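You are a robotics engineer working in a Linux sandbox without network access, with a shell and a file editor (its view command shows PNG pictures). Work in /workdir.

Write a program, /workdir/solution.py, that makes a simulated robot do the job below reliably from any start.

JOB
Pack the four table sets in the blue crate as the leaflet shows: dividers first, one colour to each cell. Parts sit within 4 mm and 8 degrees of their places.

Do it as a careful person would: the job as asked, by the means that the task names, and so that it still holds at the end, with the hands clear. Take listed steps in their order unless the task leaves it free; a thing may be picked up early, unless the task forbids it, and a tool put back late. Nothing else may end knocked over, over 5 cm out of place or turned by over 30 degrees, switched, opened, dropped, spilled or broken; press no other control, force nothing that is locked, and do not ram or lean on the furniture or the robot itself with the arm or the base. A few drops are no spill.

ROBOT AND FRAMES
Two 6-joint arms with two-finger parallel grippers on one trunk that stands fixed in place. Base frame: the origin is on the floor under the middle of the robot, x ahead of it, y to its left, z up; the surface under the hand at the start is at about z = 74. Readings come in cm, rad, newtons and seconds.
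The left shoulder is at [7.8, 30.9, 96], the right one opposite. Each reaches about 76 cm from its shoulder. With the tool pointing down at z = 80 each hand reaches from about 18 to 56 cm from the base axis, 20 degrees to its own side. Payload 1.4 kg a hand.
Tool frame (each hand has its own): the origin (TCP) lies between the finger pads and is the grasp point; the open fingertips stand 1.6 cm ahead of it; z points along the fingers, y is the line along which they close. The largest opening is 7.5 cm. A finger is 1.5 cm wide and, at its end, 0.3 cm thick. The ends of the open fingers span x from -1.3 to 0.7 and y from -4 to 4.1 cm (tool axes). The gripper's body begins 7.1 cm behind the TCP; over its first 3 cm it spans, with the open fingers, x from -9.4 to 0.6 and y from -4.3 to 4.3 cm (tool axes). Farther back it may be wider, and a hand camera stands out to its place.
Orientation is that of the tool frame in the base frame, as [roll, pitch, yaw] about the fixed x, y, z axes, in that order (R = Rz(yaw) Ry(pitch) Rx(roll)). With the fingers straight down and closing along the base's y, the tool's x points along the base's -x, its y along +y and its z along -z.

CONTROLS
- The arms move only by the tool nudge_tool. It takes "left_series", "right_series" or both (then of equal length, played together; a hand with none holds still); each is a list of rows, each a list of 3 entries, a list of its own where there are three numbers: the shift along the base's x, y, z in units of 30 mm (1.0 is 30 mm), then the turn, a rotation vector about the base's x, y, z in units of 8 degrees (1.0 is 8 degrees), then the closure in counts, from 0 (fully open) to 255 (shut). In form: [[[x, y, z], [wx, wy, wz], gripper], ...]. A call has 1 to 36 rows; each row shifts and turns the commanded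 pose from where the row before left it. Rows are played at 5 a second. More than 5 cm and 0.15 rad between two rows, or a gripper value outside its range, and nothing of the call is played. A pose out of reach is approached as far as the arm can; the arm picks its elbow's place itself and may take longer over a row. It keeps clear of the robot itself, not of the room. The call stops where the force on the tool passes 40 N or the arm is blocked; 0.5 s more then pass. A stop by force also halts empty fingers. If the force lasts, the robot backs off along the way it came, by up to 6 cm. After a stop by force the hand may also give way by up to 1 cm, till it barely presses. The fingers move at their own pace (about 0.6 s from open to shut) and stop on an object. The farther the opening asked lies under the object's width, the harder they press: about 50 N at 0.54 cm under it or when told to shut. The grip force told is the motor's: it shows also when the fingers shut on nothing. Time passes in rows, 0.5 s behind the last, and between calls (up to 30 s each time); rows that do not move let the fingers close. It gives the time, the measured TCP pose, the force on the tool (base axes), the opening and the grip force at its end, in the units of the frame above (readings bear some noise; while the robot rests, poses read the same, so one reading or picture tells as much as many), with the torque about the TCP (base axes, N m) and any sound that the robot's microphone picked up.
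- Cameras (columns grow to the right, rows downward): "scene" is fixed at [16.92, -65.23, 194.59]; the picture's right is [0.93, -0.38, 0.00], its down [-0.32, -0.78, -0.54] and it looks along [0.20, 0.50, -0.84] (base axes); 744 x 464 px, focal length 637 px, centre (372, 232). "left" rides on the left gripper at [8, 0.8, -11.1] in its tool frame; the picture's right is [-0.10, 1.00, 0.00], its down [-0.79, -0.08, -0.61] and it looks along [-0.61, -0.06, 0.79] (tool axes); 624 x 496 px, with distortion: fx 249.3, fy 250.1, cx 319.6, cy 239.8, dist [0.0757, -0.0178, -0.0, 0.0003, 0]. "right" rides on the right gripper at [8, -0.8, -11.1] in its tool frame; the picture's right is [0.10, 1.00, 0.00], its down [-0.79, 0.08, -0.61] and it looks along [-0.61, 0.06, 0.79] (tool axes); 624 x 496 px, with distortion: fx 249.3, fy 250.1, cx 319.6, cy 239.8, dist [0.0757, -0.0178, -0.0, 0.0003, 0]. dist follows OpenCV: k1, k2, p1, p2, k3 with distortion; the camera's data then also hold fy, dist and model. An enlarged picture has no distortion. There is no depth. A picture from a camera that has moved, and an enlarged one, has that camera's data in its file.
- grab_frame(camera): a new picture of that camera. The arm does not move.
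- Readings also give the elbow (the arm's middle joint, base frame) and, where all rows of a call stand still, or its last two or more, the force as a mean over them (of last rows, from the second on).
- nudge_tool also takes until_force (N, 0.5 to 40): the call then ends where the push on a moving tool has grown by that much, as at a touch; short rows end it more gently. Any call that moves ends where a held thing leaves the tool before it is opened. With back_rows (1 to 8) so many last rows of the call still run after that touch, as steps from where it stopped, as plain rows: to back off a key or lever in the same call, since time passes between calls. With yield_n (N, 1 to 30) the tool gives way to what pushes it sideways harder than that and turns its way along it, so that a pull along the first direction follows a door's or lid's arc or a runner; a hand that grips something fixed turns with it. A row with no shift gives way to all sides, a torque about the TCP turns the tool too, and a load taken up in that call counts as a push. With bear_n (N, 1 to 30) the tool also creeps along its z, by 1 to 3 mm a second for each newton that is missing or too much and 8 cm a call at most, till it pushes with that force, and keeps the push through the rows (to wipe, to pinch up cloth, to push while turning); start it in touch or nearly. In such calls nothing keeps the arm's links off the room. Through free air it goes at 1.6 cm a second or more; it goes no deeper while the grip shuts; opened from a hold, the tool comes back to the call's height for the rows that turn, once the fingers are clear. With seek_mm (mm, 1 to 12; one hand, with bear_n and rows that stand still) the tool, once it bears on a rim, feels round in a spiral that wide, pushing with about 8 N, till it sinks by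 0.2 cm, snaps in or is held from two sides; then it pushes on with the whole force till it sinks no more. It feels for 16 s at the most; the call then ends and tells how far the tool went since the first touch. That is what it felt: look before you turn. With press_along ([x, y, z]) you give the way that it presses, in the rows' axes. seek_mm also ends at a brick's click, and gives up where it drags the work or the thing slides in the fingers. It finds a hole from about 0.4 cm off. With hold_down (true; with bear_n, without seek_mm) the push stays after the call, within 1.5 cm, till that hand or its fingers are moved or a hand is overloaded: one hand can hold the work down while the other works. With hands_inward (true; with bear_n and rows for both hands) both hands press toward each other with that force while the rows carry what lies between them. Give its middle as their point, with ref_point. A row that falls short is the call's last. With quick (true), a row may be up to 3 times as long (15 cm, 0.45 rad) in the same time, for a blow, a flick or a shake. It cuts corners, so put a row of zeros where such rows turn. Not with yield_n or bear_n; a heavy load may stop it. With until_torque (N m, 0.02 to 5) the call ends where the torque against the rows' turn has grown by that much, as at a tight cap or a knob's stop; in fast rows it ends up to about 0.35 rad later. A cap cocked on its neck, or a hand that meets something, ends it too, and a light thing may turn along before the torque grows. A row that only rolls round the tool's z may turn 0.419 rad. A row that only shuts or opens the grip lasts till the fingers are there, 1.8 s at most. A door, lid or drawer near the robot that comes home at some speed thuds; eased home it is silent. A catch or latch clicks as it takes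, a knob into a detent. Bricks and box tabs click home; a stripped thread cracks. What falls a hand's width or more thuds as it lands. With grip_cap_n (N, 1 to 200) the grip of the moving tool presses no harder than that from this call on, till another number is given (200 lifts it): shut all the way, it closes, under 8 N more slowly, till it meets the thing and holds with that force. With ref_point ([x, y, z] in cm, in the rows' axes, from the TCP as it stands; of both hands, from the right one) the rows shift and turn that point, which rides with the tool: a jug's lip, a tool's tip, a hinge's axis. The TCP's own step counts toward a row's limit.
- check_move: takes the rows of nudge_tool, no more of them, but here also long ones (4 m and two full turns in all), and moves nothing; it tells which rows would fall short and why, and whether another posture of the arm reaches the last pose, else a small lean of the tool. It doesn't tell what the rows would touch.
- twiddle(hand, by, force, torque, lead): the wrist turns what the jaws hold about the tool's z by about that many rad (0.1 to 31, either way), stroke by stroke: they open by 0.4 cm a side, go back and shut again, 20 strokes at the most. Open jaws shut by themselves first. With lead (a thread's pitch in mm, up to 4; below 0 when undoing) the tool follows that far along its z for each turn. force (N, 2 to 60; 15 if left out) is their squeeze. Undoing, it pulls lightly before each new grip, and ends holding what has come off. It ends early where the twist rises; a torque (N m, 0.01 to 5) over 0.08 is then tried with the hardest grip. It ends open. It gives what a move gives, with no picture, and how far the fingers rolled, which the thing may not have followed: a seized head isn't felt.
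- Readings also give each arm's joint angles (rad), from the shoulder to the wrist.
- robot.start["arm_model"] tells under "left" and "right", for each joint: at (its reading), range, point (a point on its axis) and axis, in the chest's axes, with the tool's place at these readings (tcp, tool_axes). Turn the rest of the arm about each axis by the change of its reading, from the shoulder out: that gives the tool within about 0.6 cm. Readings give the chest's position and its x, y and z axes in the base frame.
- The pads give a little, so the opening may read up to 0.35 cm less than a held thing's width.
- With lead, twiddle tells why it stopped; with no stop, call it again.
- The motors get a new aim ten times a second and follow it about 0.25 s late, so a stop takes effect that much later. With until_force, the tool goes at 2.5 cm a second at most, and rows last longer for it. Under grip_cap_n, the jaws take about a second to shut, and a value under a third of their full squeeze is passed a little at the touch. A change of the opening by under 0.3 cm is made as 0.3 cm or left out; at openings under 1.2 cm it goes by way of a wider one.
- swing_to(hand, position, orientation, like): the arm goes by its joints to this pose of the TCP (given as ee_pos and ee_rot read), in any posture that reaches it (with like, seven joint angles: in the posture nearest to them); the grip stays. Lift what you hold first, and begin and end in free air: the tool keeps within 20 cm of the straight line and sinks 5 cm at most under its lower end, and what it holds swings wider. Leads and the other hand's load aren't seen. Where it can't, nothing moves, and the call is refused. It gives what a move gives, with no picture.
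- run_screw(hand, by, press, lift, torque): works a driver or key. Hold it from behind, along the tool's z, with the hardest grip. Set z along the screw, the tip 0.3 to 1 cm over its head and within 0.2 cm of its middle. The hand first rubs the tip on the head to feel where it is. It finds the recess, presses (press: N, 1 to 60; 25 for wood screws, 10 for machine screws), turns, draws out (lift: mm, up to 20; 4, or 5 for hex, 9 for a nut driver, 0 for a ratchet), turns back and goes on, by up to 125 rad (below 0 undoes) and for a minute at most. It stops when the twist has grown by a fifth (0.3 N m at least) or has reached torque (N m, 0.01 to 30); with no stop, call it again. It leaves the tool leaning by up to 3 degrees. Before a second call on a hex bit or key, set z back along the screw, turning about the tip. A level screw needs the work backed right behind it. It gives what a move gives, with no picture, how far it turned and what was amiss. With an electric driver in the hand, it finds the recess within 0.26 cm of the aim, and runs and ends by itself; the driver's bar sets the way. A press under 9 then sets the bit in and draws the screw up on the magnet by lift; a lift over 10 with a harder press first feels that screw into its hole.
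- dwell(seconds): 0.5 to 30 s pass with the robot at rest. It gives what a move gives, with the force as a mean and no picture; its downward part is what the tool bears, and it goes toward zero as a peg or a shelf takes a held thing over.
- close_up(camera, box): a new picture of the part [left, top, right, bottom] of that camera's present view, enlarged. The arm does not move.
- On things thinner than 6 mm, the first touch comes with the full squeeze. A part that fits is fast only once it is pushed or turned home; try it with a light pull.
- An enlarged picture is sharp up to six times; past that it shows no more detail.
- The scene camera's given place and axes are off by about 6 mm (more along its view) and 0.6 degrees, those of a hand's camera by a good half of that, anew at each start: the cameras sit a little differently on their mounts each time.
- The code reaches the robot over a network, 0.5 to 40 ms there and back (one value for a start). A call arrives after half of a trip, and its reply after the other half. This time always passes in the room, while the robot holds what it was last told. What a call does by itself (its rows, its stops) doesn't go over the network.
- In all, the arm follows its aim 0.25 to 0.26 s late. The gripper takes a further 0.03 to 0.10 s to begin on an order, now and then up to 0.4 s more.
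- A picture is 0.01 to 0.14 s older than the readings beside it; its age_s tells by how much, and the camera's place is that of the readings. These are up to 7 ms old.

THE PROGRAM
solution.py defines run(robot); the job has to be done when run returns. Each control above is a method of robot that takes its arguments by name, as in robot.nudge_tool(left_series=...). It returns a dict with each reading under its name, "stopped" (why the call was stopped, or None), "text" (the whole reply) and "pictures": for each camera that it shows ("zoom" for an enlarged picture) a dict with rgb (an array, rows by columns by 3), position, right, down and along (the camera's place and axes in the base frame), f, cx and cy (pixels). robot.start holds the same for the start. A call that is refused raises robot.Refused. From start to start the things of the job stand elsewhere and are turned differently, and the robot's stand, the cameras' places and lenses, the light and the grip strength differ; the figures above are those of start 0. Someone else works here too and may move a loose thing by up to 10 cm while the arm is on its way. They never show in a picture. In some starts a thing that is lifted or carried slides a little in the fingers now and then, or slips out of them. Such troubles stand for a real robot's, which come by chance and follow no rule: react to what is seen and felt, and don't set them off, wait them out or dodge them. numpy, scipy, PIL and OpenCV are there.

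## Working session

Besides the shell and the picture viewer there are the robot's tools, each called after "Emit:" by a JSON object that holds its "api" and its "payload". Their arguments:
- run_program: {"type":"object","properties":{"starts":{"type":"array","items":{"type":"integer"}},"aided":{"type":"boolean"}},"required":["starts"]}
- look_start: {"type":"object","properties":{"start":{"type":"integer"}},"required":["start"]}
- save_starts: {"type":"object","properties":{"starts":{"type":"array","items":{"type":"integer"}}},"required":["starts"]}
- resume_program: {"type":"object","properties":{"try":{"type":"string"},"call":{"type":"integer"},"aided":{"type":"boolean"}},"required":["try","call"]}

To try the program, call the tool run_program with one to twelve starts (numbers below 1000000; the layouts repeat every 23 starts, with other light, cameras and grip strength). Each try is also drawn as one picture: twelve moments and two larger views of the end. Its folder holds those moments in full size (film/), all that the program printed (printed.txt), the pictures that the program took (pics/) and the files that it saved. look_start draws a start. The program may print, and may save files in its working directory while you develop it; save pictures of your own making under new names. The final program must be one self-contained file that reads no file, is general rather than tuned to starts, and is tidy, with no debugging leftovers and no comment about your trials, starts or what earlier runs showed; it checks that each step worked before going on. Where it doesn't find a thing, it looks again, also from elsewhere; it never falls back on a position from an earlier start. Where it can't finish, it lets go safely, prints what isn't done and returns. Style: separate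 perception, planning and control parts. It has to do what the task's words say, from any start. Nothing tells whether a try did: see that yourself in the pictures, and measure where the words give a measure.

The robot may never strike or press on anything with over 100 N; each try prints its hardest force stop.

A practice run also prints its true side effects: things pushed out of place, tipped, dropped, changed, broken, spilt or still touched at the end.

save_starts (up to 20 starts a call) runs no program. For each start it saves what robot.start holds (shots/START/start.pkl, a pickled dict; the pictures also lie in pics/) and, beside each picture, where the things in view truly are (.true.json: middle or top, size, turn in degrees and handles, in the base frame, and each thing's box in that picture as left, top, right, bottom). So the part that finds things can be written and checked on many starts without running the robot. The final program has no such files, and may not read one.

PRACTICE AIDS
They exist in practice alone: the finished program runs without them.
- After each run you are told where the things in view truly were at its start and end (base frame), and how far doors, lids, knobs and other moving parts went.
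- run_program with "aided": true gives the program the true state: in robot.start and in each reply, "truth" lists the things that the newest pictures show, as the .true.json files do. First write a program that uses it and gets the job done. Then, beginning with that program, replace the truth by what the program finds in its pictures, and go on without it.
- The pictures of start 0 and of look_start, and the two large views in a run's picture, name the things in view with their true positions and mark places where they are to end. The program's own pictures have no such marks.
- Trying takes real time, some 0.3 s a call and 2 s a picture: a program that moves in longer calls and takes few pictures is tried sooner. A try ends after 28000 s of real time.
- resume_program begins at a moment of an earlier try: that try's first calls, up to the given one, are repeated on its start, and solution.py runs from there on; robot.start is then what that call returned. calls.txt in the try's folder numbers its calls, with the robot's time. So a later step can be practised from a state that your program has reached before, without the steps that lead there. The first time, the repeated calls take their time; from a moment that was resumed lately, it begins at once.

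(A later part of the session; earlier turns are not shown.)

```bash
cd /workdir; mkdir -p dev; cat > dev/sheet.py <<'E'
import pickle,numpy as np,cv2,json
for part in range(2):
    ims=[]
    for s in range(part*12,part*12+12):
        d=pickle.load(open(f'shots/{s}/start.pkl','rb'))
        im=d['pictures']['scene']['rgb'][:,:,::-1].copy()
        im=cv2.resize(im,(620,387),interpolation=cv2.INTER_AREA)
        cv2.putText(im,str(s),(5,25),0,0.9,(0,255,255),2)
        ims.append(im)
    cv2.imwrite(f'dev/sheet{part}.png',np.vstack([np.hstack(ims[i:i+3]) for i in range(0,12,3)]))
for s in range(40):
    d=pickle.load(open(f'shots/{s}/start.pkl','rb'))
    T={}
    for c in ['scene','left','right']:
        for t in json.load(open(f'shots/{s}/pics/000_{c}.true.json'))['things']:
            T[(t['name'],tuple(t['centre']))]=t
    print('==',s,'cam',d['pictures']['scene']['position'],d['pictures']['scene']['f'],d['pictures']['scene']['rgb'].shape,'L',d['left_ee_pos'],'R',d['right_ee_pos'],d['chest position'], d['pictures']['left']['f'])
    if s<24:
      for k in sorted(T):
        t=T[k]; print('   ',k[0],k[1],t['yaw'],t['size'] if s in(0,) or 'crate' in k[0] else '',end=';')
      print()
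E
python3 dev/sheet.py
```

```text
== 0 cam [ 16.92 -65.23 194.59] 637.4 (464, 744, 3) L [28.34, 42.91, 95.88] R [34.86, -24.87, 96.01] [0.0, -0.01, 96.01] 249.3
    blue crate (44.5, 12.0, 76.3) -90.0 [26.2, 26.2, 4.6];    green side dish (33.7, 35.9, 75.6) -91.0 [10.4, 10.4, 2.4];    green side dish (46.1, 33.5, 75.6) 90.0 [10.4, 10.4, 2.4];    green soup bowl (34.5, -21.3, 76.7) -90.0 [9.0, 9.0, 4.7];    green soup spoon (38.6, -31.8, 80.7) -90.0 [3.8, 1.1, 12.6];    green tasting cup (56.7, 45.6, 77.2) -91.0 [5.8, 5.8, 5.6];    red divider (59.8, -19.0, 76.5) -90.0 [25.4, 0.3, 4.2];    white side dish (33.9, 49.4, 75.6) -91.0 [10.4, 10.4, 2.4];    white side dish (46.4, 49.2, 75.6) -91.0 [10.4, 10.4, 2.4];    white soup bowl (34.5, -9.5, 76.7) -90.0 [9.0, 9.0, 4.7];    white soup bowl (46.7, -21.3, 76.7) -90.0 [9.0, 9.0, 4.7];    white soup spoon (33.0, -31.8, 80.7) -90.0 [3.8, 1.1, 12.6];    white soup spoon (44.2, -31.8, 80.7) -90.0 [3.8, 1.1, 12.6];    white tasting cup (56.5, 30.0, 77.2) -91.0 [5.8, 5.8, 5.6];    white tasting cup (56.8, 53.4, 77.2) -91.0 [5.8, 5.8, 5.6];    yellow divider (56.5, -19.0, 76.5) -90.0 [25.4, 0.3, 4.2];
== 1 cam [-72.81 108.26 197.44] 637.4 (464, 744, 3) L [22.74, 50.35, 95.72] R [28.83, -41.56, 95.69] [-0.0, 0.01, 95.99] 249.3
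    blue crate (44.5, 27.0, 76.3) -90.0 [26.2, 26.2, 4.6];    green side dish (34.7, 50.7, 75.6) -90.0 ;    green side dish (47.2, 50.7, 75.6) -90.0 ;    green soup bowl (34.5, -6.3, 76.7) -90.0 ;    green soup spoon (38.6, -16.8, 80.7) -90.0 ;    green tasting cup (57.5, 60.7, 77.2) -90.0 ;    red divider (59.8, -4.0, 76.5) -90.0 ;    white side dish (34.7, 64.2, 75.6) -90.0 ;    white side dish (47.2, 64.2, 75.6) -90.0 ;    white soup bowl (34.5, 5.5, 76.7) -90.0 ;    white soup bowl (46.7, -6.3, 76.7) -90.0 ;    white soup spoon (33.0, -16.8, 80.7) -90.0 ;    white soup spoon (44.2, -16.8, 80.7) -90.0 ;    white tasting cup (57.5, 45.1, 77.2) -90.0 ;    white tasting cup (57.5, 68.5, 77.2) -90.0 ;    yellow divider (56.5, -4.0, 76.5) -90.0 ;
== 2 cam [-32.19 -87.01 214.16] 637.4 (464, 744, 3) L [29.61, 40.61, 98.24] R [31.39, -23.85, 96.02] [0.01, -0.0, 95.98] 249.3
    blue crate (51.2, 6.9, 76.3) -90.0 [26.2, 26.2, 4.6];    green side dish (39.7, 30.7, 75.6) -90.0 ;    green side dish (52.1, 28.1, 75.6) 179.0 ;    green soup bowl (38.9, -27.6, 76.7) -91.0 ;    green soup spoon (42.9, -38.1, 80.7) -91.0 ;    green tasting cup (62.5, 40.7, 77.2) -90.0 ;    red divider (64.2, -25.5, 76.5) -91.0 ;    white side dish (39.7, 44.2, 75.6) -90.0 ;    white side dish (52.2, 44.2, 75.6) -90.0 ;    white soup bowl (39.0, -15.8, 76.7) -91.0 ;    white soup bowl (51.1, -27.7, 76.7) -91.0 ;    white soup spoon (37.3, -38.0, 80.7) -91.0 ;    white soup spoon (48.5, -38.1, 80.7) -91.0 ;    white tasting cup (62.5, 25.1, 77.2) -90.0 ;    white tasting cup (62.5, 48.5, 77.2) -90.0 ;    yellow divider (60.9, -25.5, 76.5) -91.0 ;
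== 3 cam [-44.78 -96.7  202.38] 637.4 (464, 744, 3) L [30.03, 39.73, 95.58] R [35.93, -28.9, 96.05] [0.0, -0.0, 96.0] 249.3
    blue crate (39.5, 7.0, 76.3) -90.0 [26.2, 26.2, 4.6];    green side dish (29.7, 30.7, 75.6) -90.0 ;    green side dish (42.2, 30.7, 75.6) -90.0 ;    green soup bowl (29.5, -26.3, 76.7) -90.0 ;    green soup spoon (33.6, -36.8, 80.7) -90.0 ;    green tasting cup (52.5, 40.7, 77.2) -90.0 ;    red divider (54.8, -24.0, 76.5) -90.0 ;    white side dish (29.7, 44.2, 75.6) -90.0 ;    white side dish (42.2, 44.2, 75.6) -90.0 ;    white soup bowl (29.5, -14.5, 76.7) -90.0 ;    white soup bowl (41.7, -26.3, 76.7) -90.0 ;    white soup spoon (28.0, -36.8, 80.7) -90.0 ;    white soup spoon (39.2, -36.8, 80.7) -90.0 ;    white tasting cup (52.5, 25.1, 77.2) -90.0 ;    white tasting cup (52.5, 48.5, 77.2) -90.0 ;    yellow divider (51.5, -24.0, 76.5) -90.0 ;
== 4 cam [ 17.59 -58.01 167.09] 449.4 (464, 744, 3) L [30.71, 54.09, 96.07] R [27.65, -44.92, 95.77] [-0.0, 0.01, 95.99] 249.3
    blue crate (48.9, 22.3, 76.3) -90.0 [26.2, 26.2, 4.6];    green side dish (39.7, 45.7, 75.6) -90.0 ;    green side dish (52.2, 45.7, 75.6) -90.0 ;    green soup bowl (40.1, -11.9, 76.7) -89.0 ;    green soup spoon (44.4, -22.3, 80.7) -89.0 ;    green tasting cup (62.5, 55.7, 77.2) -90.0 ;    red divider (65.3, -9.1, 76.5) -89.0 ;    white side dish (39.7, 59.2, 75.6) -90.0 ;    white side dish (52.2, 59.2, 75.6) -90.0 ;    white soup bowl (39.8, -0.1, 76.7) -89.0 ;    white soup bowl (52.3, -11.7, 76.7) -89.0 ;    white soup spoon (38.8, -22.5, 80.7) -89.0 ;    white soup spoon (50.0, -22.2, 80.7) -89.0 ;    white tasting cup (62.5, 40.1, 77.2) -90.0 ;    white tasting cup (62.5, 63.5, 77.2) -90.0 ;    yellow divider (62.0, -9.1, 76.5) -89.0 ;
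== 5 cam [ -1.68 126.37 220.08] 637.4 (464, 744, 3) L [25.09, 47.69, 102.21] R [27.11, -44.59, 95.56] [0.01, -0.01, 95.98] 249.3
    blue crate (49.5, 22.0, 76.3) -90.0 [26.2, 26.2, 4.6];    green side dish (39.7, 45.7, 75.6) -90.0 ;    green side dish (52.2, 45.7, 75.6) -90.0 ;    green soup bowl (38.7, -11.9, 76.7) -91.0 ;    green soup spoon (42.6, -22.5, 80.7) -91.0 ;    green tasting cup (62.5, 55.7, 77.2) -90.0 ;    red divider (64.1, -10.1, 76.5) -91.0 ;    white side dish (39.7, 59.2, 75.6) -90.0 ;    white side dish (52.2, 59.2, 75.6) -90.0 ;    white soup bowl (39.0, -0.1, 76.7) -91.0 ;    white soup bowl (50.9, -12.2, 76.7) -91.0 ;    white soup spoon (37.0, -22.4, 80.7) -91.0 ;    white soup spoon (48.2, -22.6, 80.7) -91.0 ;    white tasting cup (62.5, 40.1, 77.2) -90.0 ;    white tasting cup (62.5, 63.5, 77.2) -90.0 ;    yellow divider (60.8, -10.1, 76.5) -91.0 ;
== 6 cam [  2.07  73.05 197.66] 615.1 (464, 744, 3) L [29.82, 40.4, 95.8] R [29.89, -25.7, 95.97] [0.01, -0.01, 96.0] 249.3
    blue crate (44.5, 7.0, 76.3) -90.0 [26.2, 26.2, 4.6];    green side dish (34.7, 30.7, 75.6) -90.0 ;    green side dish (47.2, 30.7, 75.6) -90.0 ;    green soup bowl (34.3, -26.2, 76.7) -90.0 ;    green soup spoon (38.5, -36.7, 80.7) -90.0 ;    green tasting cup (57.5, 40.7, 77.2) -90.0 ;    red divider (59.6, -23.8, 76.5) -90.0 ;    white side dish (34.7, 44.2, 75.6) -90.0 ;    white side dish (47.2, 44.2, 75.6) -90.0 ;    white soup bowl (34.3, -14.4, 76.7) -90.0 ;    white soup bowl (46.5, -26.2, 76.7) -90.0 ;    white soup spoon (32.9, -36.8, 80.7) -90.0 ;    white soup spoon (44.1, -36.7, 80.7) -90.0 ;    white tasting cup (57.5, 25.1, 77.2) -90.0 ;    white tasting cup (57.5, 48.5, 77.2) -90.0 ;    yellow divider (56.3, -23.8, 76.5) -90.0 ;
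== 7 cam [-28.1  111.18 164.01] 637.4 (464, 744, 3) L [22.9, 50.22, 95.79] R [28.62, -42.02, 99.81] [0.0, 0.0, 96.0] 249.3
    blue crate (49.5, 27.0, 76.3) -90.0 [26.2, 26.2, 4.6];    green side dish (39.7, 50.7, 75.6) -90.0 ;    green side dish (52.2, 50.7, 75.6) -90.0 ;    green soup bowl (39.5, -6.0, 76.7) -91.0 ;    green soup spoon (43.6, -16.5, 80.7) -91.0 ;    green tasting cup (62.5, 60.7, 77.2) -90.0 ;    red divider (64.9, -3.9, 76.5) -91.0 ;    white side dish (39.7, 64.2, 75.6) -90.0 ;    white side dish (52.2, 64.2, 75.6) -90.0 ;    white soup bowl (39.6, 5.8, 76.7) -91.0 ;    white soup bowl (51.7, -6.1, 76.7) -91.0 ;    white soup spoon (38.0, -16.4, 80.7) -91.0 ;    white soup spoon (49.2, -16.5, 80.7) -91.0 ;    white tasting cup (62.5, 45.1, 77.2) -90.0 ;    white tasting cup (62.5, 68.5, 77.2) -90.0 ;    yellow divider (61.6, -3.9, 76.5) -91.0 ;
== 8 cam [ 24.53 -82.32 182.21] 637.4 (464, 744, 3) L [28.32, 42.53, 97.73] R [31.8, -23.16, 96.03] [0.01, 0.01, 96.01] 249.3
    blue crate (40.9, 12.0, 76.3) -89.0 [26.2, 26.2, 4.6];    green side dish (34.7, 35.7, 75.6) -90.0 ;    green side dish (47.2, 35.7, 75.6) -90.0 ;    green soup bowl (33.8, -21.8, 76.7) -93.0 ;    green soup spoon (37.4, -32.5, 80.7) -93.0 ;    green tasting cup (57.5, 45.7, 77.2) -90.0 ;    red divider (59.2, -20.8, 76.5) -93.0 ;    white side dish (34.7, 49.2, 75.6) -90.0 ;    white side dish (47.2, 49.2, 75.6) -90.0 ;    white soup bowl (34.4, -10.0, 76.7) -93.0 ;    white soup bowl (46.0, -22.4, 76.7) -93.0 ;    white soup spoon (31.8, -32.2, 80.7) -93.0 ;    white soup spoon (43.0, -32.8, 80.7) -93.0 ;    white tasting cup (57.5, 30.1, 77.2) -90.0 ;    white tasting cup (57.5, 53.5, 77.2) -90.0 ;    yellow divider (55.9, -20.6, 76.5) -93.0 ;
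== 9 cam [ -72.27 -117.09  232.64] 637.4 (464, 744, 3) L [28.64, 42.81, 98.22] R [32.16, -22.74, 96.02] [0.01, -0.01, 95.99] 249.3
    blue crate (43.6, 11.9, 76.3) -90.0 [26.2, 26.2, 4.6];    green side dish (32.5, 32.9, 75.6) -6.0 ;    green side dish (47.2, 35.7, 75.6) -90.0 ;    green soup bowl (32.7, -21.8, 76.7) -90.0 ;    green soup spoon (36.9, -32.3, 80.7) -90.0 ;    green tasting cup (57.5, 45.7, 77.2) -90.0 ;    red divider (58.0, -19.4, 76.5) -90.0 ;    white side dish (34.7, 49.2, 75.6) -90.0 ;    white side dish (47.2, 49.2, 75.6) -90.0 ;    white soup bowl (32.6, -10.0, 76.7) -90.0 ;    white soup bowl (44.9, -21.8, 76.7) -90.0 ;    white soup spoon (31.3, -32.3, 80.7) -90.0 ;    white soup spoon (42.5, -32.3, 80.7) -90.0 ;    white tasting cup (57.5, 30.1, 77.2) -90.0 ;    white tasting cup (57.5, 53.5, 77.2) -90.0 ;    yellow divider (54.7, -19.4, 76.5) -90.0 ;
== 10 cam [-72.88 132.02 228.79] 637.4 (464, 744, 3) L [29.24, 41.12, 95.83] R [33.03, -21.52, 98.25] [0.0, 0.0, 96.0] 249.3
    blue crate (49.5, 7.0, 76.3) -90.0 [26.2, 26.2, 4.6];    green side dish (37.1, 32.3, 75.6) -90.0 ;    green side dish (52.2, 30.7, 75.6) -90.0 ;    green soup bowl (40.8, -26.0, 76.7) -90.0 ;    green soup spoon (44.9, -36.5, 80.7) -90.0 ;    green tasting cup (62.5, 40.7, 77.2) -90.0 ;    red divider (66.1, -23.8, 76.5) -90.0 ;    white side dish (39.7, 44.2, 75.6) -90.0 ;    white side dish (52.2, 44.2, 75.6) -90.0 ;    white soup bowl (40.8, -14.2, 76.7) -90.0 ;    white soup bowl (53.0, -26.1, 76.7) -90.0 ;    white soup spoon (39.3, -36.5, 80.7) -90.0 ;    white soup spoon (50.5, -36.5, 80.7) -90.0 ;    white tasting cup (62.5, 25.1, 77.2) -90.0 ;    white tasting cup (62.5, 48.5, 77.2) -90.0 ;    yellow divider (62.8, -23.8, 76.5) -90.0 ;
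== 11 cam [ 10.54 -43.15 175.37] 637.4 (464, 744, 3) L [23.11, 49.97, 101.22] R [28.86, -42.5, 95.7] [-0.0, 0.02, 95.99] 249.3
    blue crate (49.5, 27.0, 76.3) -90.0 [26.2, 26.2, 4.6];    green side dish (39.7, 50.7, 75.6) -90.0 ;    green side dish (52.2, 50.7, 75.6) -90.0 ;    green soup bowl (39.1, -6.5, 76.7) -90.0 ;    green soup spoon (43.2, -17.0, 80.7) -90.0 ;    green tasting cup (62.5, 60.7, 77.2) -90.0 ;    red divider (64.5, -4.4, 76.5) -90.0 ;    white side dish (39.7, 64.2, 75.6) -90.0 ;    white side dish (52.2, 64.2, 75.6) -90.0 ;    white soup bowl (39.2, 5.3, 76.7) -90.0 ;    white soup bowl (51.3, -6.6, 76.7) -90.0 ;    white soup spoon (37.6, -17.0, 80.7) -90.0 ;    white soup spoon (48.8, -17.1, 80.7) -90.0 ;    white tasting cup (62.5, 45.1, 77.2) -90.0 ;    white tasting cup (62.5, 68.5, 77.2) -90.0 ;    yellow divider (61.2, -4.4, 76.5) -90.0 ;
== 12 cam [  6.78  91.01 193.63] 603.5 (464, 744, 3) L [26.75, 45.4, 98.73] R [30.32, -13.87, 96.07] [-0.01, -0.0, 96.01] 249.3
    blue crate (44.5, 17.0, 76.3) -90.0 [26.2, 26.2, 4.6];    green side dish (31.6, 40.1, 75.6) -35.0 ;    green side dish (46.0, 40.6, 75.6) -89.0 ;    green soup bowl (35.0, -16.2, 76.7) -92.0 ;    green soup spoon (38.7, -26.9, 80.7) -92.0 ;    green tasting cup (56.2, 50.8, 77.2) -89.0 ;    red divider (60.4, -14.9, 76.5) -92.0 ;    white side dish (33.3, 54.0, 75.6) -89.0 ;    white side dish (45.8, 54.1, 75.6) -89.0 ;    white soup bowl (35.4, -4.4, 76.7) -92.0 ;    white soup bowl (47.2, -16.7, 76.7) -92.0 ;    white soup spoon (33.1, -26.7, 80.7) -92.0 ;    white soup spoon (44.3, -27.1, 80.7) -92.0 ;    white tasting cup (56.1, 58.6, 77.2) -89.0 ;    white tasting cup (56.4, 35.2, 77.2) -89.0 ;    yellow divider (57.1, -14.8, 76.5) -92.0 ;
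== 13 cam [ 22.7   88.84 159.84] 453.7 (464, 744, 3) L [24.81, 48.2, 95.8] R [27.67, -44.7, 100.27] [0.0, -0.01, 96.0] 249.3
    blue crate (44.5, 22.0, 76.3) -90.0 [26.2, 26.2, 4.6];    green side dish (34.7, 45.7, 75.6) -90.0 ;    green side dish (47.2, 45.7, 75.6) -90.0 ;    green soup bowl (34.3, -11.9, 76.7) -88.0 ;    green soup spoon (38.7, -22.2, 80.7) -88.0 ;    green tasting cup (57.5, 55.7, 77.2) -90.0 ;    red divider (59.5, -8.8, 76.5) -88.0 ;    white side dish (34.7, 59.2, 75.6) -90.0 ;    white side dish (47.2, 59.2, 75.6) -90.0 ;    white soup bowl (33.9, -0.1, 76.7) -88.0 ;    white soup bowl (46.4, -11.5, 76.7) -88.0 ;    white soup spoon (33.1, -22.4, 80.7) -88.0 ;    white soup spoon (44.3, -22.1, 80.7) -88.0 ;    white tasting cup (57.5, 40.1, 77.2) -90.0 ;    white tasting cup (57.5, 63.5, 77.2) -90.0 ;    yellow divider (56.2, -8.9, 76.5) -88.0 ;
== 14 cam [ 19.82 -15.06 180.24] 524.3 (464, 744, 3) L [27.91, 43.28, 95.59] R [35.32, -17.25, 96.1] [0.01, -0.01, 95.98] 249.3
    blue crate (49.5, 12.0, 76.3) -90.0 [26.2, 26.2, 4.6];    green side dish (39.7, 35.7, 75.6) -90.0 ;    green side dish (52.2, 35.7, 75.6) -90.0 ;    green soup bowl (39.5, -21.3, 76.7) -90.0 ;    green soup spoon (43.6, -31.8, 80.7) -90.0 ;    green tasting cup (62.5, 45.7, 77.2) -90.0 ;    red divider (64.8, -19.0, 76.5) -90.0 ;    white side dish (39.7, 49.2, 75.6) -90.0 ;    white side dish (52.2, 49.2, 75.6) -90.0 ;    white soup bowl (39.5, -9.5, 76.7) -90.0 ;    white soup bowl (51.7, -21.3, 76.7) -90.0 ;    white soup spoon (38.0, -31.8, 80.7) -90.0 ;    white soup spoon (49.2, -31.8, 80.7) -90.0 ;    white tasting cup (62.5, 30.1, 77.2) -90.0 ;    white tasting cup (62.5, 53.5, 77.2) -90.0 ;    yellow divider (61.5, -19.0, 76.5) -90.0 ;
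== 15 cam [  0.48 129.77 220.51] 637.4 (464, 744, 3) L [24.93, 47.77, 95.85] R [27.15, -44.54, 100.16] [0.02, -0.0, 96.01] 249.3
    blue crate (42.9, 21.7, 76.3) -92.0 [26.2, 26.2, 4.6];    green side dish (33.3, 43.7, 75.6) -90.0 ;    green side dish (47.2, 45.7, 75.6) -90.0 ;    green soup bowl (35.1, -12.4, 76.7) -89.0 ;    green soup spoon (39.4, -22.8, 80.7) -89.0 ;    green tasting cup (57.5, 55.7, 77.2) -90.0 ;    red divider (60.3, -9.6, 76.5) -89.0 ;    white side dish (34.7, 59.2, 75.6) -90.0 ;    white side dish (47.2, 59.2, 75.6) -90.0 ;    white soup bowl (34.9, -0.6, 76.7) -89.0 ;    white soup bowl (47.3, -12.1, 76.7) -89.0 ;    white soup spoon (33.8, -22.9, 80.7) -89.0 ;    white soup spoon (45.0, -22.7, 80.7) -89.0 ;    white tasting cup (57.5, 40.1, 77.2) -90.0 ;    white tasting cup (57.5, 63.5, 77.2) -90.0 ;    yellow divider (57.0, -9.6, 76.5) -89.0 ;
== 16 cam [  3.23  67.99 172.48] 492.2 (464, 744, 3) L [23.47, 49.84, 98.31] R [28.42, -42.54, 97.96] [0.01, -0.0, 95.99] 249.3
    blue crate (54.4, 26.9, 76.3) -90.0 [26.2, 26.2, 4.6];    green side dish (39.7, 50.7, 75.6) -90.0 ;    green side dish (52.2, 50.7, 75.6) -90.0 ;    green soup bowl (38.3, -7.2, 76.7) -91.0 ;    green soup spoon (42.3, -17.7, 80.7) -91.0 ;    green tasting cup (62.5, 60.7, 77.2) -90.0 ;    red divider (63.6, -5.1, 76.5) -91.0 ;    white side dish (39.7, 64.2, 75.6) -90.0 ;    white side dish (52.2, 64.2, 75.6) -90.0 ;    white soup bowl (38.4, 4.6, 76.7) -91.0 ;    white soup bowl (50.5, -7.3, 76.7) -91.0 ;    white soup spoon (36.7, -17.6, 80.7) -91.0 ;    white soup spoon (47.9, -17.7, 80.7) -91.0 ;    white tasting cup (62.5, 45.1, 77.2) -90.0 ;    white tasting cup (62.5, 68.5, 77.2) -90.0 ;    yellow divider (60.3, -5.0, 76.5) -91.0 ;
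== 17 cam [ 12.57  59.9  210.74] 602.2 (464, 744, 3) L [26.87, 45.44, 99.85] R [29.08, -16.42, 101.49] [-0.01, 0.01, 96.02] 249.3
    blue crate (49.2, 16.9, 76.3) -90.0 [26.2, 26.2, 4.6];    green side dish (34.7, 40.7, 75.6) -90.0 ;    green side dish (47.2, 40.7, 75.6) -90.0 ;    green soup bowl (34.6, -16.9, 76.7) -90.0 ;    green soup spoon (38.7, -27.4, 80.7) -90.0 ;    green tasting cup (57.5, 50.7, 77.2) -90.0 ;    red divider (59.9, -14.6, 76.5) -90.0 ;    white side dish (34.7, 54.2, 75.6) -90.0 ;    white side dish (47.2, 54.2, 75.6) -90.0 ;    white soup bowl (34.6, -5.1, 76.7) -90.0 ;    white soup bowl (46.8, -16.9, 76.7) -90.0 ;    white soup spoon (33.1, -27.4, 80.7) -90.0 ;    white soup spoon (44.3, -27.4, 80.7) -90.0 ;    white tasting cup (57.5, 35.1, 77.2) -90.0 ;    white tasting cup (57.5, 58.5, 77.2) -90.0 ;    yellow divider (56.6, -14.6, 76.5) -90.0 ;
== 18 cam [-25.27  98.99 224.93] 637.4 (464, 744, 3) L [28.52, 42.22, 95.86] R [36.29, -27.82, 96.03] [0.0, 0.01, 96.01] 249.3
    blue crate (39.5, 12.0, 76.3) -90.0 [26.2, 26.2, 4.6];    green side dish (29.7, 35.7, 75.6) -90.0 ;    green side dish (42.2, 35.7, 75.6) -90.0 ;    green soup bowl (30.3, -21.9, 76.7) -88.0 ;    green soup spoon (34.8, -32.2, 80.7) -88.0 ;    green tasting cup (52.5, 45.7, 77.2) -90.0 ;    red divider (55.5, -18.7, 76.5) -88.0 ;    white side dish (29.7, 49.2, 75.6) -90.0 ;    white side dish (42.2, 49.2, 75.6) -90.0 ;    white soup bowl (29.9, -10.1, 76.7) -88.0 ;    white soup bowl (42.5, -21.4, 76.7) -88.0 ;    white soup spoon (29.2, -32.4, 80.7) -88.0 ;    white soup spoon (40.4, -32.0, 80.7) -88.0 ;    white tasting cup (52.5, 30.1, 77.2) -90.0 ;    white tasting cup (52.5, 53.5, 77.2) -90.0 ;    yellow divider (52.2, -18.8, 76.5) -88.0 ;
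== 19 cam [ 12.9   41.08 179.28] 468.6 (464, 744, 3) L [26.85, 45.86, 95.78] R [29.95, -14.48, 95.96] [-0.01, 0.0, 95.99] 249.3
    blue crate (44.5, 17.0, 76.3) -90.0 [26.2, 26.2, 4.6];    green side dish (34.7, 40.7, 75.6) -90.0 ;    green side dish (47.2, 40.7, 75.6) -90.0 ;    green soup bowl (34.7, -16.3, 76.7) -91.0 ;    green soup spoon (38.7, -26.9, 80.7) -91.0 ;    green tasting cup (57.5, 50.7, 77.2) -90.0 ;    red divider (60.0, -14.4, 76.5) -91.0 ;    white side dish (34.7, 54.2, 75.6) -90.0 ;    white side dish (47.2, 54.2, 75.6) -90.0 ;    white soup bowl (34.9, -4.5, 76.7) -91.0 ;    white soup bowl (46.9, -16.5, 76.7) -91.0 ;    white soup spoon (33.1, -26.8, 80.7) -91.0 ;    white soup spoon (44.3, -26.9, 80.7) -91.0 ;    white tasting cup (57.5, 35.1, 77.2) -90.0 ;    white tasting cup (57.5, 58.5, 77.2) -90.0 ;    yellow divider (56.7, -14.3, 76.5) -91.0 ;
== 20 cam [ 22.45  72.48 174.71] 451.7 (464, 744, 3) L [25.05, 47.95, 101.91] R [33.94, -49.89, 95.88] [-0.01, 0.01, 96.0] 249.3
    blue crate (49.5, 22.0, 76.3) -90.0 [26.2, 26.2, 4.6];    green side dish (38.7, 42.3, 75.6) 96.0 ;    green side dish (52.2, 45.7, 75.6) -90.0 ;    green soup bowl (39.5, -11.3, 76.7) -90.0 ;    green soup spoon (43.6, -21.8, 80.7) -90.0 ;    green tasting cup (62.5, 55.7, 77.2) -90.0 ;    red divider (64.8, -9.0, 76.5) -90.0 ;    white side dish (39.7, 59.2, 75.6) -90.0 ;    white side dish (52.2, 59.2, 75.6) -90.0 ;    white soup bowl (39.5, 0.5, 76.7) -90.0 ;    white soup bowl (51.7, -11.3, 76.7) -90.0 ;    white soup spoon (38.0, -21.8, 80.7) -90.0 ;    white soup spoon (49.2, -21.8, 80.7) -90.0 ;    white tasting cup (62.5, 40.1, 77.2) -90.0 ;    white tasting cup (62.5, 63.5, 77.2) -90.0 ;    yellow divider (61.5, -9.0, 76.5) -90.0 ;
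== 21 cam [-23.11 -46.4  153.51] 637.4 (464, 744, 3) L [22.87, 50.37, 95.69] R [29.05, -42.14, 95.8] [0.01, 0.01, 96.0] 249.3
    blue crate (44.5, 27.0, 76.3) -90.0 [26.2, 26.2, 4.6];    green side dish (34.7, 50.7, 75.6) -90.0 ;    green side dish (47.2, 50.7, 75.6) -90.0 ;    green soup bowl (33.1, -7.0, 76.7) -91.0 ;    green soup spoon (37.1, -17.5, 80.7) -91.0 ;    green tasting cup (57.5, 60.7, 77.2) -90.0 ;    red divider (58.5, -5.2, 76.5) -91.0 ;    white side dish (34.7, 64.2, 75.6) -90.0 ;    white side dish (47.2, 64.2, 75.6) -90.0 ;    white soup bowl (33.4, 4.8, 76.7) -91.0 ;    white soup bowl (45.3, -7.2, 76.7) -91.0 ;    white soup spoon (31.5, -17.4, 80.7) -91.0 ;    white soup spoon (42.7, -17.6, 80.7) -91.0 ;    white tasting cup (57.5, 45.1, 77.2) -90.0 ;    white tasting cup (57.5, 68.5, 77.2) -90.0 ;    yellow divider (55.2, -5.1, 76.5) -91.0 ;
== 22 cam [ 21.33  55.43 179.81] 438.5 (464, 744, 3) L [24.96, 47.97, 101.53] R [30.74, -12.73, 96.1] [0.02, 0.0, 95.99] 249.3
    blue crate (44.5, 22.0, 76.3) -90.0 [26.2, 26.2, 4.6];    green side dish (34.7, 45.7, 75.6) -90.0 ;    green side dish (47.2, 45.7, 75.6) -90.0 ;    green soup bowl (34.5, -11.3, 76.7) -90.0 ;    green soup spoon (38.6, -21.8, 80.7) -90.0 ;    green tasting cup (57.5, 55.7, 77.2) -90.0 ;    red divider (59.8, -9.0, 76.5) -90.0 ;    white side dish (34.7, 59.2, 75.6) -90.0 ;    white side dish (47.2, 59.2, 75.6) -90.0 ;    white soup bowl (34.5, 0.5, 76.7) -90.0 ;    white soup bowl (46.7, -11.3, 76.7) -90.0 ;    white soup spoon (33.0, -21.8, 80.7) -90.0 ;    white soup spoon (44.2, -21.8, 80.7) -90.0 ;    white tasting cup (57.5, 40.1, 77.2) -90.0 ;    white tasting cup (57.5, 63.5, 77.2) -90.0 ;    yellow divider (56.5, -9.0, 76.5) -90.0 ;
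== 23 cam [-28.82 -88.08 211.77] 637.4 (464, 744, 3) L [28.34, 43.02, 95.68] R [35.5, -26.63, 96.0] [0.0, 0.01, 96.0] 249.3
    blue crate (44.5, 12.0, 76.3) -90.0 [26.2, 26.2, 4.6];    green side dish (33.7, 35.9, 75.6) -91.0 ;    green side dish (46.1, 33.5, 75.6) 90.0 ;    green soup bowl (34.5, -21.3, 76.7) -90.0 ;    green soup spoon (38.6, -31.8, 80.7) -90.0 ;    green tasting cup (56.7, 45.6, 77.2) -91.0 ;    red divider (59.8, -19.0, 76.5) -90.0 ;    white side dish (33.9, 49.4, 75.6) -91.0 ;    white side dish (46.4, 49.2, 75.6) -91.0 ;    white soup bowl (34.5, -9.5, 76.7) -90.0 ;    white soup bowl (46.7, -21.3, 76.7) -90.0 ;    white soup spoon (33.0, -31.8, 80.7) -90.0 ;    white soup spoon (44.2, -31.8, 80.7) -90.0 ;    white tasting cup (56.5, 30.0, 77.2) -91.0 ;    white tasting cup (56.8, 53.4, 77.2) -91.0 ;    yellow divider (56.5, -19.0, 76.5) -90.0 ;
== 24 cam [ 21.17  -1.18 194.32] 495.1 (464, 744, 3) L [22.54, 50.4, 95.7] R [28.85, -41.53, 95.71] [-0.01, -0.0, 95.99] 249.3
== 25 cam [-19.01 -85.4  222.54] 637.4 (464, 744, 3) L [29.45, 40.64, 95.85] R [27.57, -18.77, 101.92] [-0.0, -0.0, 95.98] 249.3
== 26 cam [ 18.01  59.   169.84] 431.2 (464, 744, 3) L [29.97, 39.65, 95.69] R [29.96, -25.62, 99.62] [-0.01, 0.01, 96.0] 249.3
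== 27 cam [ 18.05  80.15 166.52] 454.7 (464, 744, 3) L [25.18, 48.16, 98.06] R [27.67, -44.99, 95.77] [0.0, -0.01, 95.98] 249.3
== 28 cam [  8.08  81.44 205.76] 630.3 (464, 744, 3) L [25.06, 47.63, 100.61] R [27.31, -44.75, 100.21] [-0.0, -0.0, 96.0] 249.3
== 29 cam [ 14.31  77.01 198.59] 597.5 (464, 744, 3) L [29.52, 40.41, 95.78] R [30.76, -28.84, 95.97] [0.0, -0.01, 95.98] 249.3
== 30 cam [  3.56  95.15 199.76] 599.4 (464, 744, 3) L [22.86, 49.95, 95.8] R [28.6, -42.03, 95.64] [0.01, -0.0, 96.0] 249.3
== 31 cam [ 15.26 -55.34 169.95] 637.4 (464, 744, 3) L [28.35, 42.46, 95.84] R [23.45, -49.45, 102.3] [-0.01, -0.0, 96.0] 249.3
== 32 cam [ 24.55  76.17 159.9 ] 439.6 (464, 744, 3) L [28.4, 42.49, 95.8] R [29.26, -15.97, 100.4] [0.0, 0.0, 96.0] 249.3
== 33 cam [ 27.85  61.17 167.85] 430.3 (464, 744, 3) L [29.19, 41.1, 95.9] R [29.56, -26.1, 95.97] [0.02, 0.01, 96.0] 249.3
== 34 cam [ 24.79  74.83 177.15] 449.8 (464, 744, 3) L [23.05, 50.04, 99.94] R [28.61, -42.19, 99.79] [-0.01, -0.0, 95.99] 249.3
== 35 cam [ 13.86  67.83 168.01] 471.1 (464, 744, 3) L [26.64, 45.42, 95.9] R [31.42, -11.25, 96.09] [-0.01, -0.0, 95.99] 249.3
== 36 cam [ -36.88 -142.77  218.6 ] 637.4 (464, 744, 3) L [24.97, 48.17, 95.71] R [31.99, -8.92, 96.12] [0.02, -0.01, 95.99] 249.3
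== 37 cam [  6.9  -40.67 174.56] 433.3 (464, 744, 3) L [28.21, 43.5, 95.55] R [23.92, -48.94, 95.9] [0.0, -0.01, 96.01] 249.3
== 38 cam [ -51.63 -122.32  233.36] 637.4 (464, 744, 3) L [25.13, 47.73, 101.01] R [31.13, -11.68, 96.09] [-0.01, 0.0, 95.98] 249.3
== 39 cam [-43.87 -63.76 167.39] 637.4 (464, 744, 3) L [28.43, 56.43, 96.1] R [28.53, -42.59, 95.68] [0.0, -0.01, 95.98] 249.3
```

View /workdir/dev/sheet0.png

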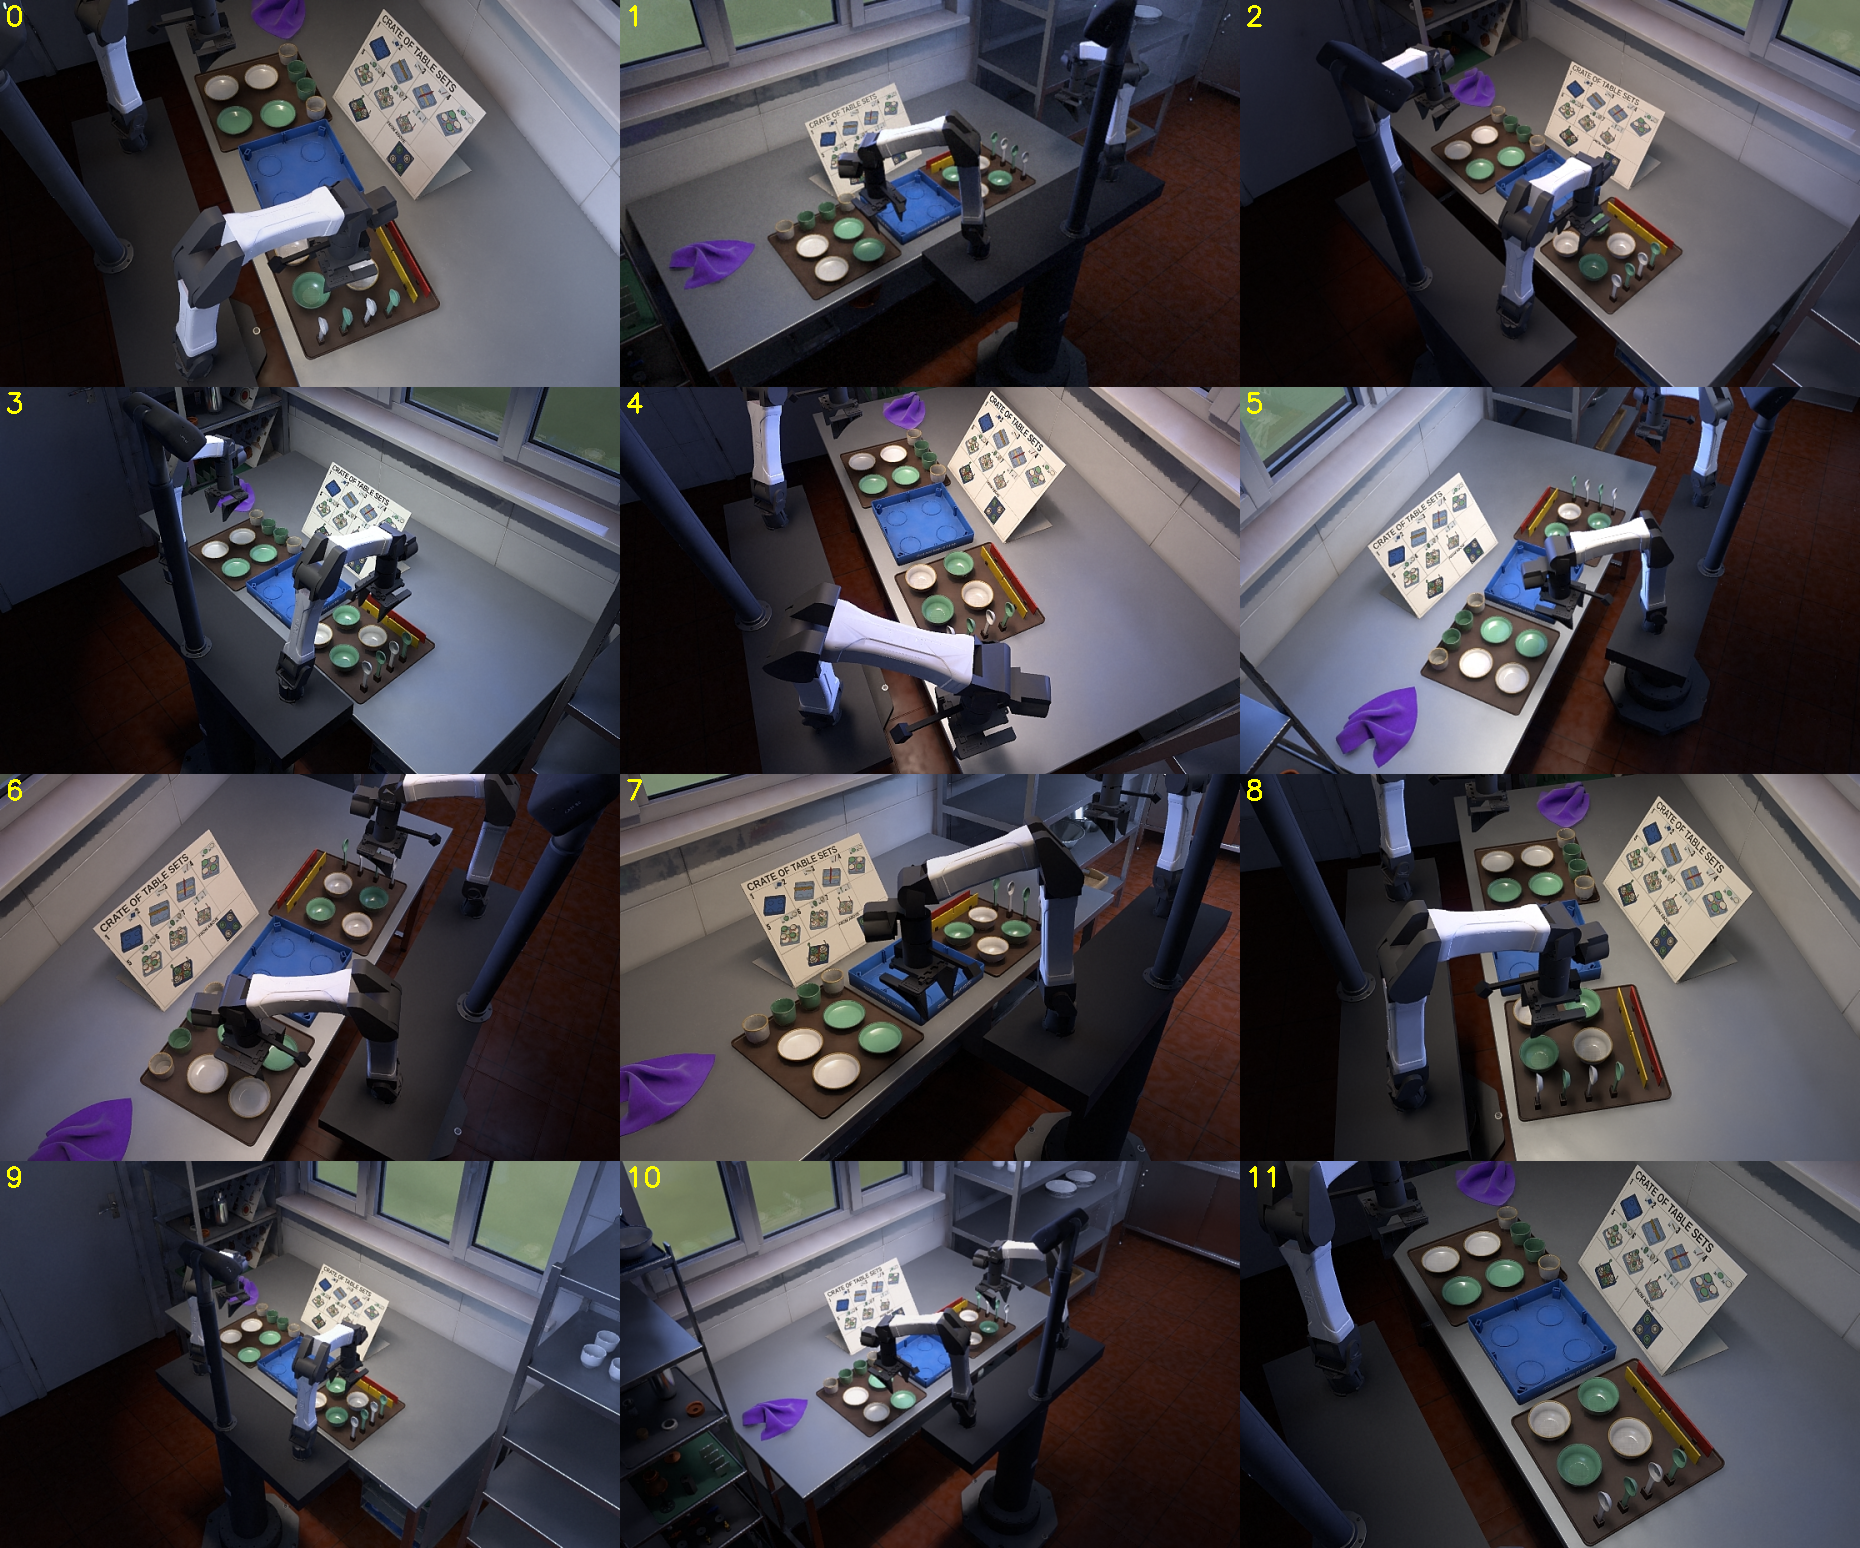

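```bash
cd /workdir; cat > solution.py <<'E'
import numpy as np
def proj(p,P):
    d=np.array(P)-p['position']
    z=d@p['along']
    return np.array([p['cx']+p['f']*(d@p['right'])/z,p['cy']+p['f']*(d@p['down'])/z])
def run(robot):
    p=robot.start['pictures']['scene']
    for t in robot.start['truth']: print(t)
    for box in ([400,0,620,260],[440,10,560,110],[500,60,620,160],[410,70,530,170],[450,140,570,240],[270,140,460,290],[270,140,370,220],[360,210,460,290],[450,230,570,350],[380,330,500,430]):
        r=robot.close_up(camera='scene',box=box)
        print(r['text'], r['pictures'].keys(), {k:(v.shape if k=='rgb' else v) for k,v in r['pictures']['zoom'].items()})
    print(dir(robot))
E
```

```text
(no output)
```

Emit:
{"api": "run_program", "payload": {"starts": [11], "aided": true}}

```text
start 11: the program ran to its end; ended at 0 s after 10 calls; force stops 0; side effects: none; picture: runs/004_start11/film.png
truly, at the start (base frame, cm): blue crate middle [49.5, 27.0, 76.3], turned -90.0 degrees; yellow divider middle [61.2, -4.4, 76.5], turned -90.0 degrees; red divider middle [64.5, -4.4, 76.5], turned -90.0 degrees; white side dish middle [39.7, 64.2, 75.6], turned -90.0 degrees; white soup bowl middle [39.2, 5.3, 76.7], turned -90.0 degrees; white tasting cup middle [62.5, 68.5, 77.2], turned -90.0 degrees; white soup spoon middle [37.6, -17.0, 80.7], turned -90.0 degrees; green side dish middle [39.7, 50.7, 75.6], turned -90.0 degrees; green soup bowl middle [39.1, -6.5, 76.7], turned -90.0 degrees; green tasting cup middle [62.5, 60.7, 77.2], turned -90.0 degrees; green soup spoon middle [43.2, -17.0, 80.7], turned -90.0 degrees; white side dish middle [52.2, 64.2, 75.6], turned -90.0 degrees; white soup bowl middle [51.3, -6.6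, 76.7], turned -90.0 degrees; white tasting cup middle [62.5, 45.1, 77.2], turned -90.0 degrees; white soup spoon middle [48.8, -17.1, 80.7], turned -90.0 degrees; green side dish middle [52.2, 50.7, 75.6], turned -90.0 degrees
truly, at the end (base frame, cm): blue crate middle [49.5, 27.0, 76.3], turned -90.0 degrees; yellow divider middle [61.2, -4.4, 76.5], turned -90.0 degrees; red divider middle [64.5, -4.4, 76.5], turned -90.0 degrees; white side dish middle [39.7, 64.2, 75.6], turned -90.0 degrees; white soup bowl middle [39.2, 5.3, 76.7], turned -90.0 degrees; white tasting cup middle [62.5, 68.5, 77.2], turned -90.0 degrees; white soup spoon middle [37.6, -17.0, 80.7], turned -90.0 degrees; green side dish middle [39.7, 50.7, 75.6], turned -90.0 degrees; green soup bowl middle [39.1, -6.5, 76.7], turned -90.0 degrees; green tasting cup middle [62.5, 60.7, 77.2], turned -90.0 degrees; green soup spoon middle [43.2, -17.0, 80.7], turned -90.0 degrees; white side dish middle [52.2, 64.2, 75.6], turned -90.0 degrees; white soup bowl middle [51.3, -6.6, 76.7], turned -90.0 degrees; white tasting cup middle [62.5, 45.1, 77.2], turned -90.0 degrees; white soup spoon middle [48.8, -17.1, 80.7], turned -90.0 degrees; green side dish middle [52.2, 50.7, 75.6], turned -90.0 degrees
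 0.2991,  0.5142, -0.8038]), 'f': 2957.6, 'cx': -82.7, 'cy': 751.7, 'age_s': 0.037, 'rgb': (464, 744, 3)}
4.64 times; it has an f, cx and cy of its own dict_keys(['zoom']) {'position': array([ 10.54, -43.15, 175.37]), 'right': array([ 0.8644, -0.5028,  0.    ]), 'down': array([-0.4041, -0.6948, -0.5949]), 'along': array([ 0.2991,  0.5142, -0.8038]), 'f': 2957.6, 'cx': -268.3, 'cy': 426.9, 'age_s': 0.043, 'rgb': (464, 744, 3)}
3.09 times; it has an f, cx and cy of its own dict_keys(['zoom']) {'position': array([ 10.54, -43.15, 175.37]), 'right': array([ 0.8644, -0.5028,  0.    ]), 'down': array([-0.4041, -0.6948, -0.5949]), 'along': array([ 0.2991,  0.5142, -0.8038]), 'f': 1971.7, 'cx': 393.7, 'cy': 284.6, 'age_s': 0.016, 'rgb': (464, 744, 3)}
5.80 times; it has an f, cx and cy of its own dict_keys(['zoom']) {'position': array([ 10.54, -43.15, 175.37]), 'right': array([ 0.8644, -0.5028,  0.    ]), 'down': array([-0.4041, -0.6948, -0.5949]), 'along': array([ 0.2991,  0.5142, -0.8038]), 'f': 3697.0, 'cx': 673.6, 'cy': 533.6, 'age_s': 0.023, 'rgb': (464, 744, 3)}
5.80 times; it has an f, cx and cy of its own dict_keys(['zoom']) {'position': array([ 10.54, -43.15, 175.37]), 'right': array([ 0.8644, -0.5028,  0.    ]), 'down': array([-0.4041, -0.6948, -0.5949]), 'along': array([ 0.2991,  0.5142, -0.8038]), 'f': 3697.0, 'cx': 151.6, 'cy': 127.6, 'age_s': 0.03, 'rgb': (464, 744, 3)}
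3.87 times; it has an f, cx and cy of its own dict_keys(['zoom']) {'position': array([ 10.54, -43.15, 175.37]), 'right': array([ 0.8644, -0.5028,  0.    ]), 'down': array([-0.4041, -0.6948, -0.5949]), 'along': array([ 0.2991,  0.5142, -0.8038]), 'f': 2464.7, 'cx': -161.6, 'cy': 7.7, 'age_s': 0.036, 'rgb': (464, 744, 3)}
4.64 times; it has an f, cx and cy of its own dict_keys(['zoom']) {'position': array([ 10.54, -43.15, 175.37]), 'right': array([ 0.8644, -0.5028,  0.    ]), 'down': array([-0.4041, -0.6948, -0.5949]), 'along': array([ 0.2991,  0.5142, -0.8038]), 'f': 2957.6, 'cx': 56.5, 'cy': -454.7, 'age_s': 0.043, 'rgb': (464, 744, 3)}
['Refused', '__class__', '__delattr__', '__dict__', '__dir__', '__doc__', '__eq__', '__firstlineno__', '__format__', '__ge__', '__getattr__', '__getattribute__', '__getstate__', '__gt__', '__hash__', '__init__', '__init_subclass__', '__le__', '__lt__', '__module__', '__ne__', '__new__', '__reduce__', '__reduce_ex__', '__repr__', '__setattr__', '__sizeof__', '__static_attributes__', '__str__', '__subclasshook__', '__weakref__', '_answer', '_n', 'start']
```

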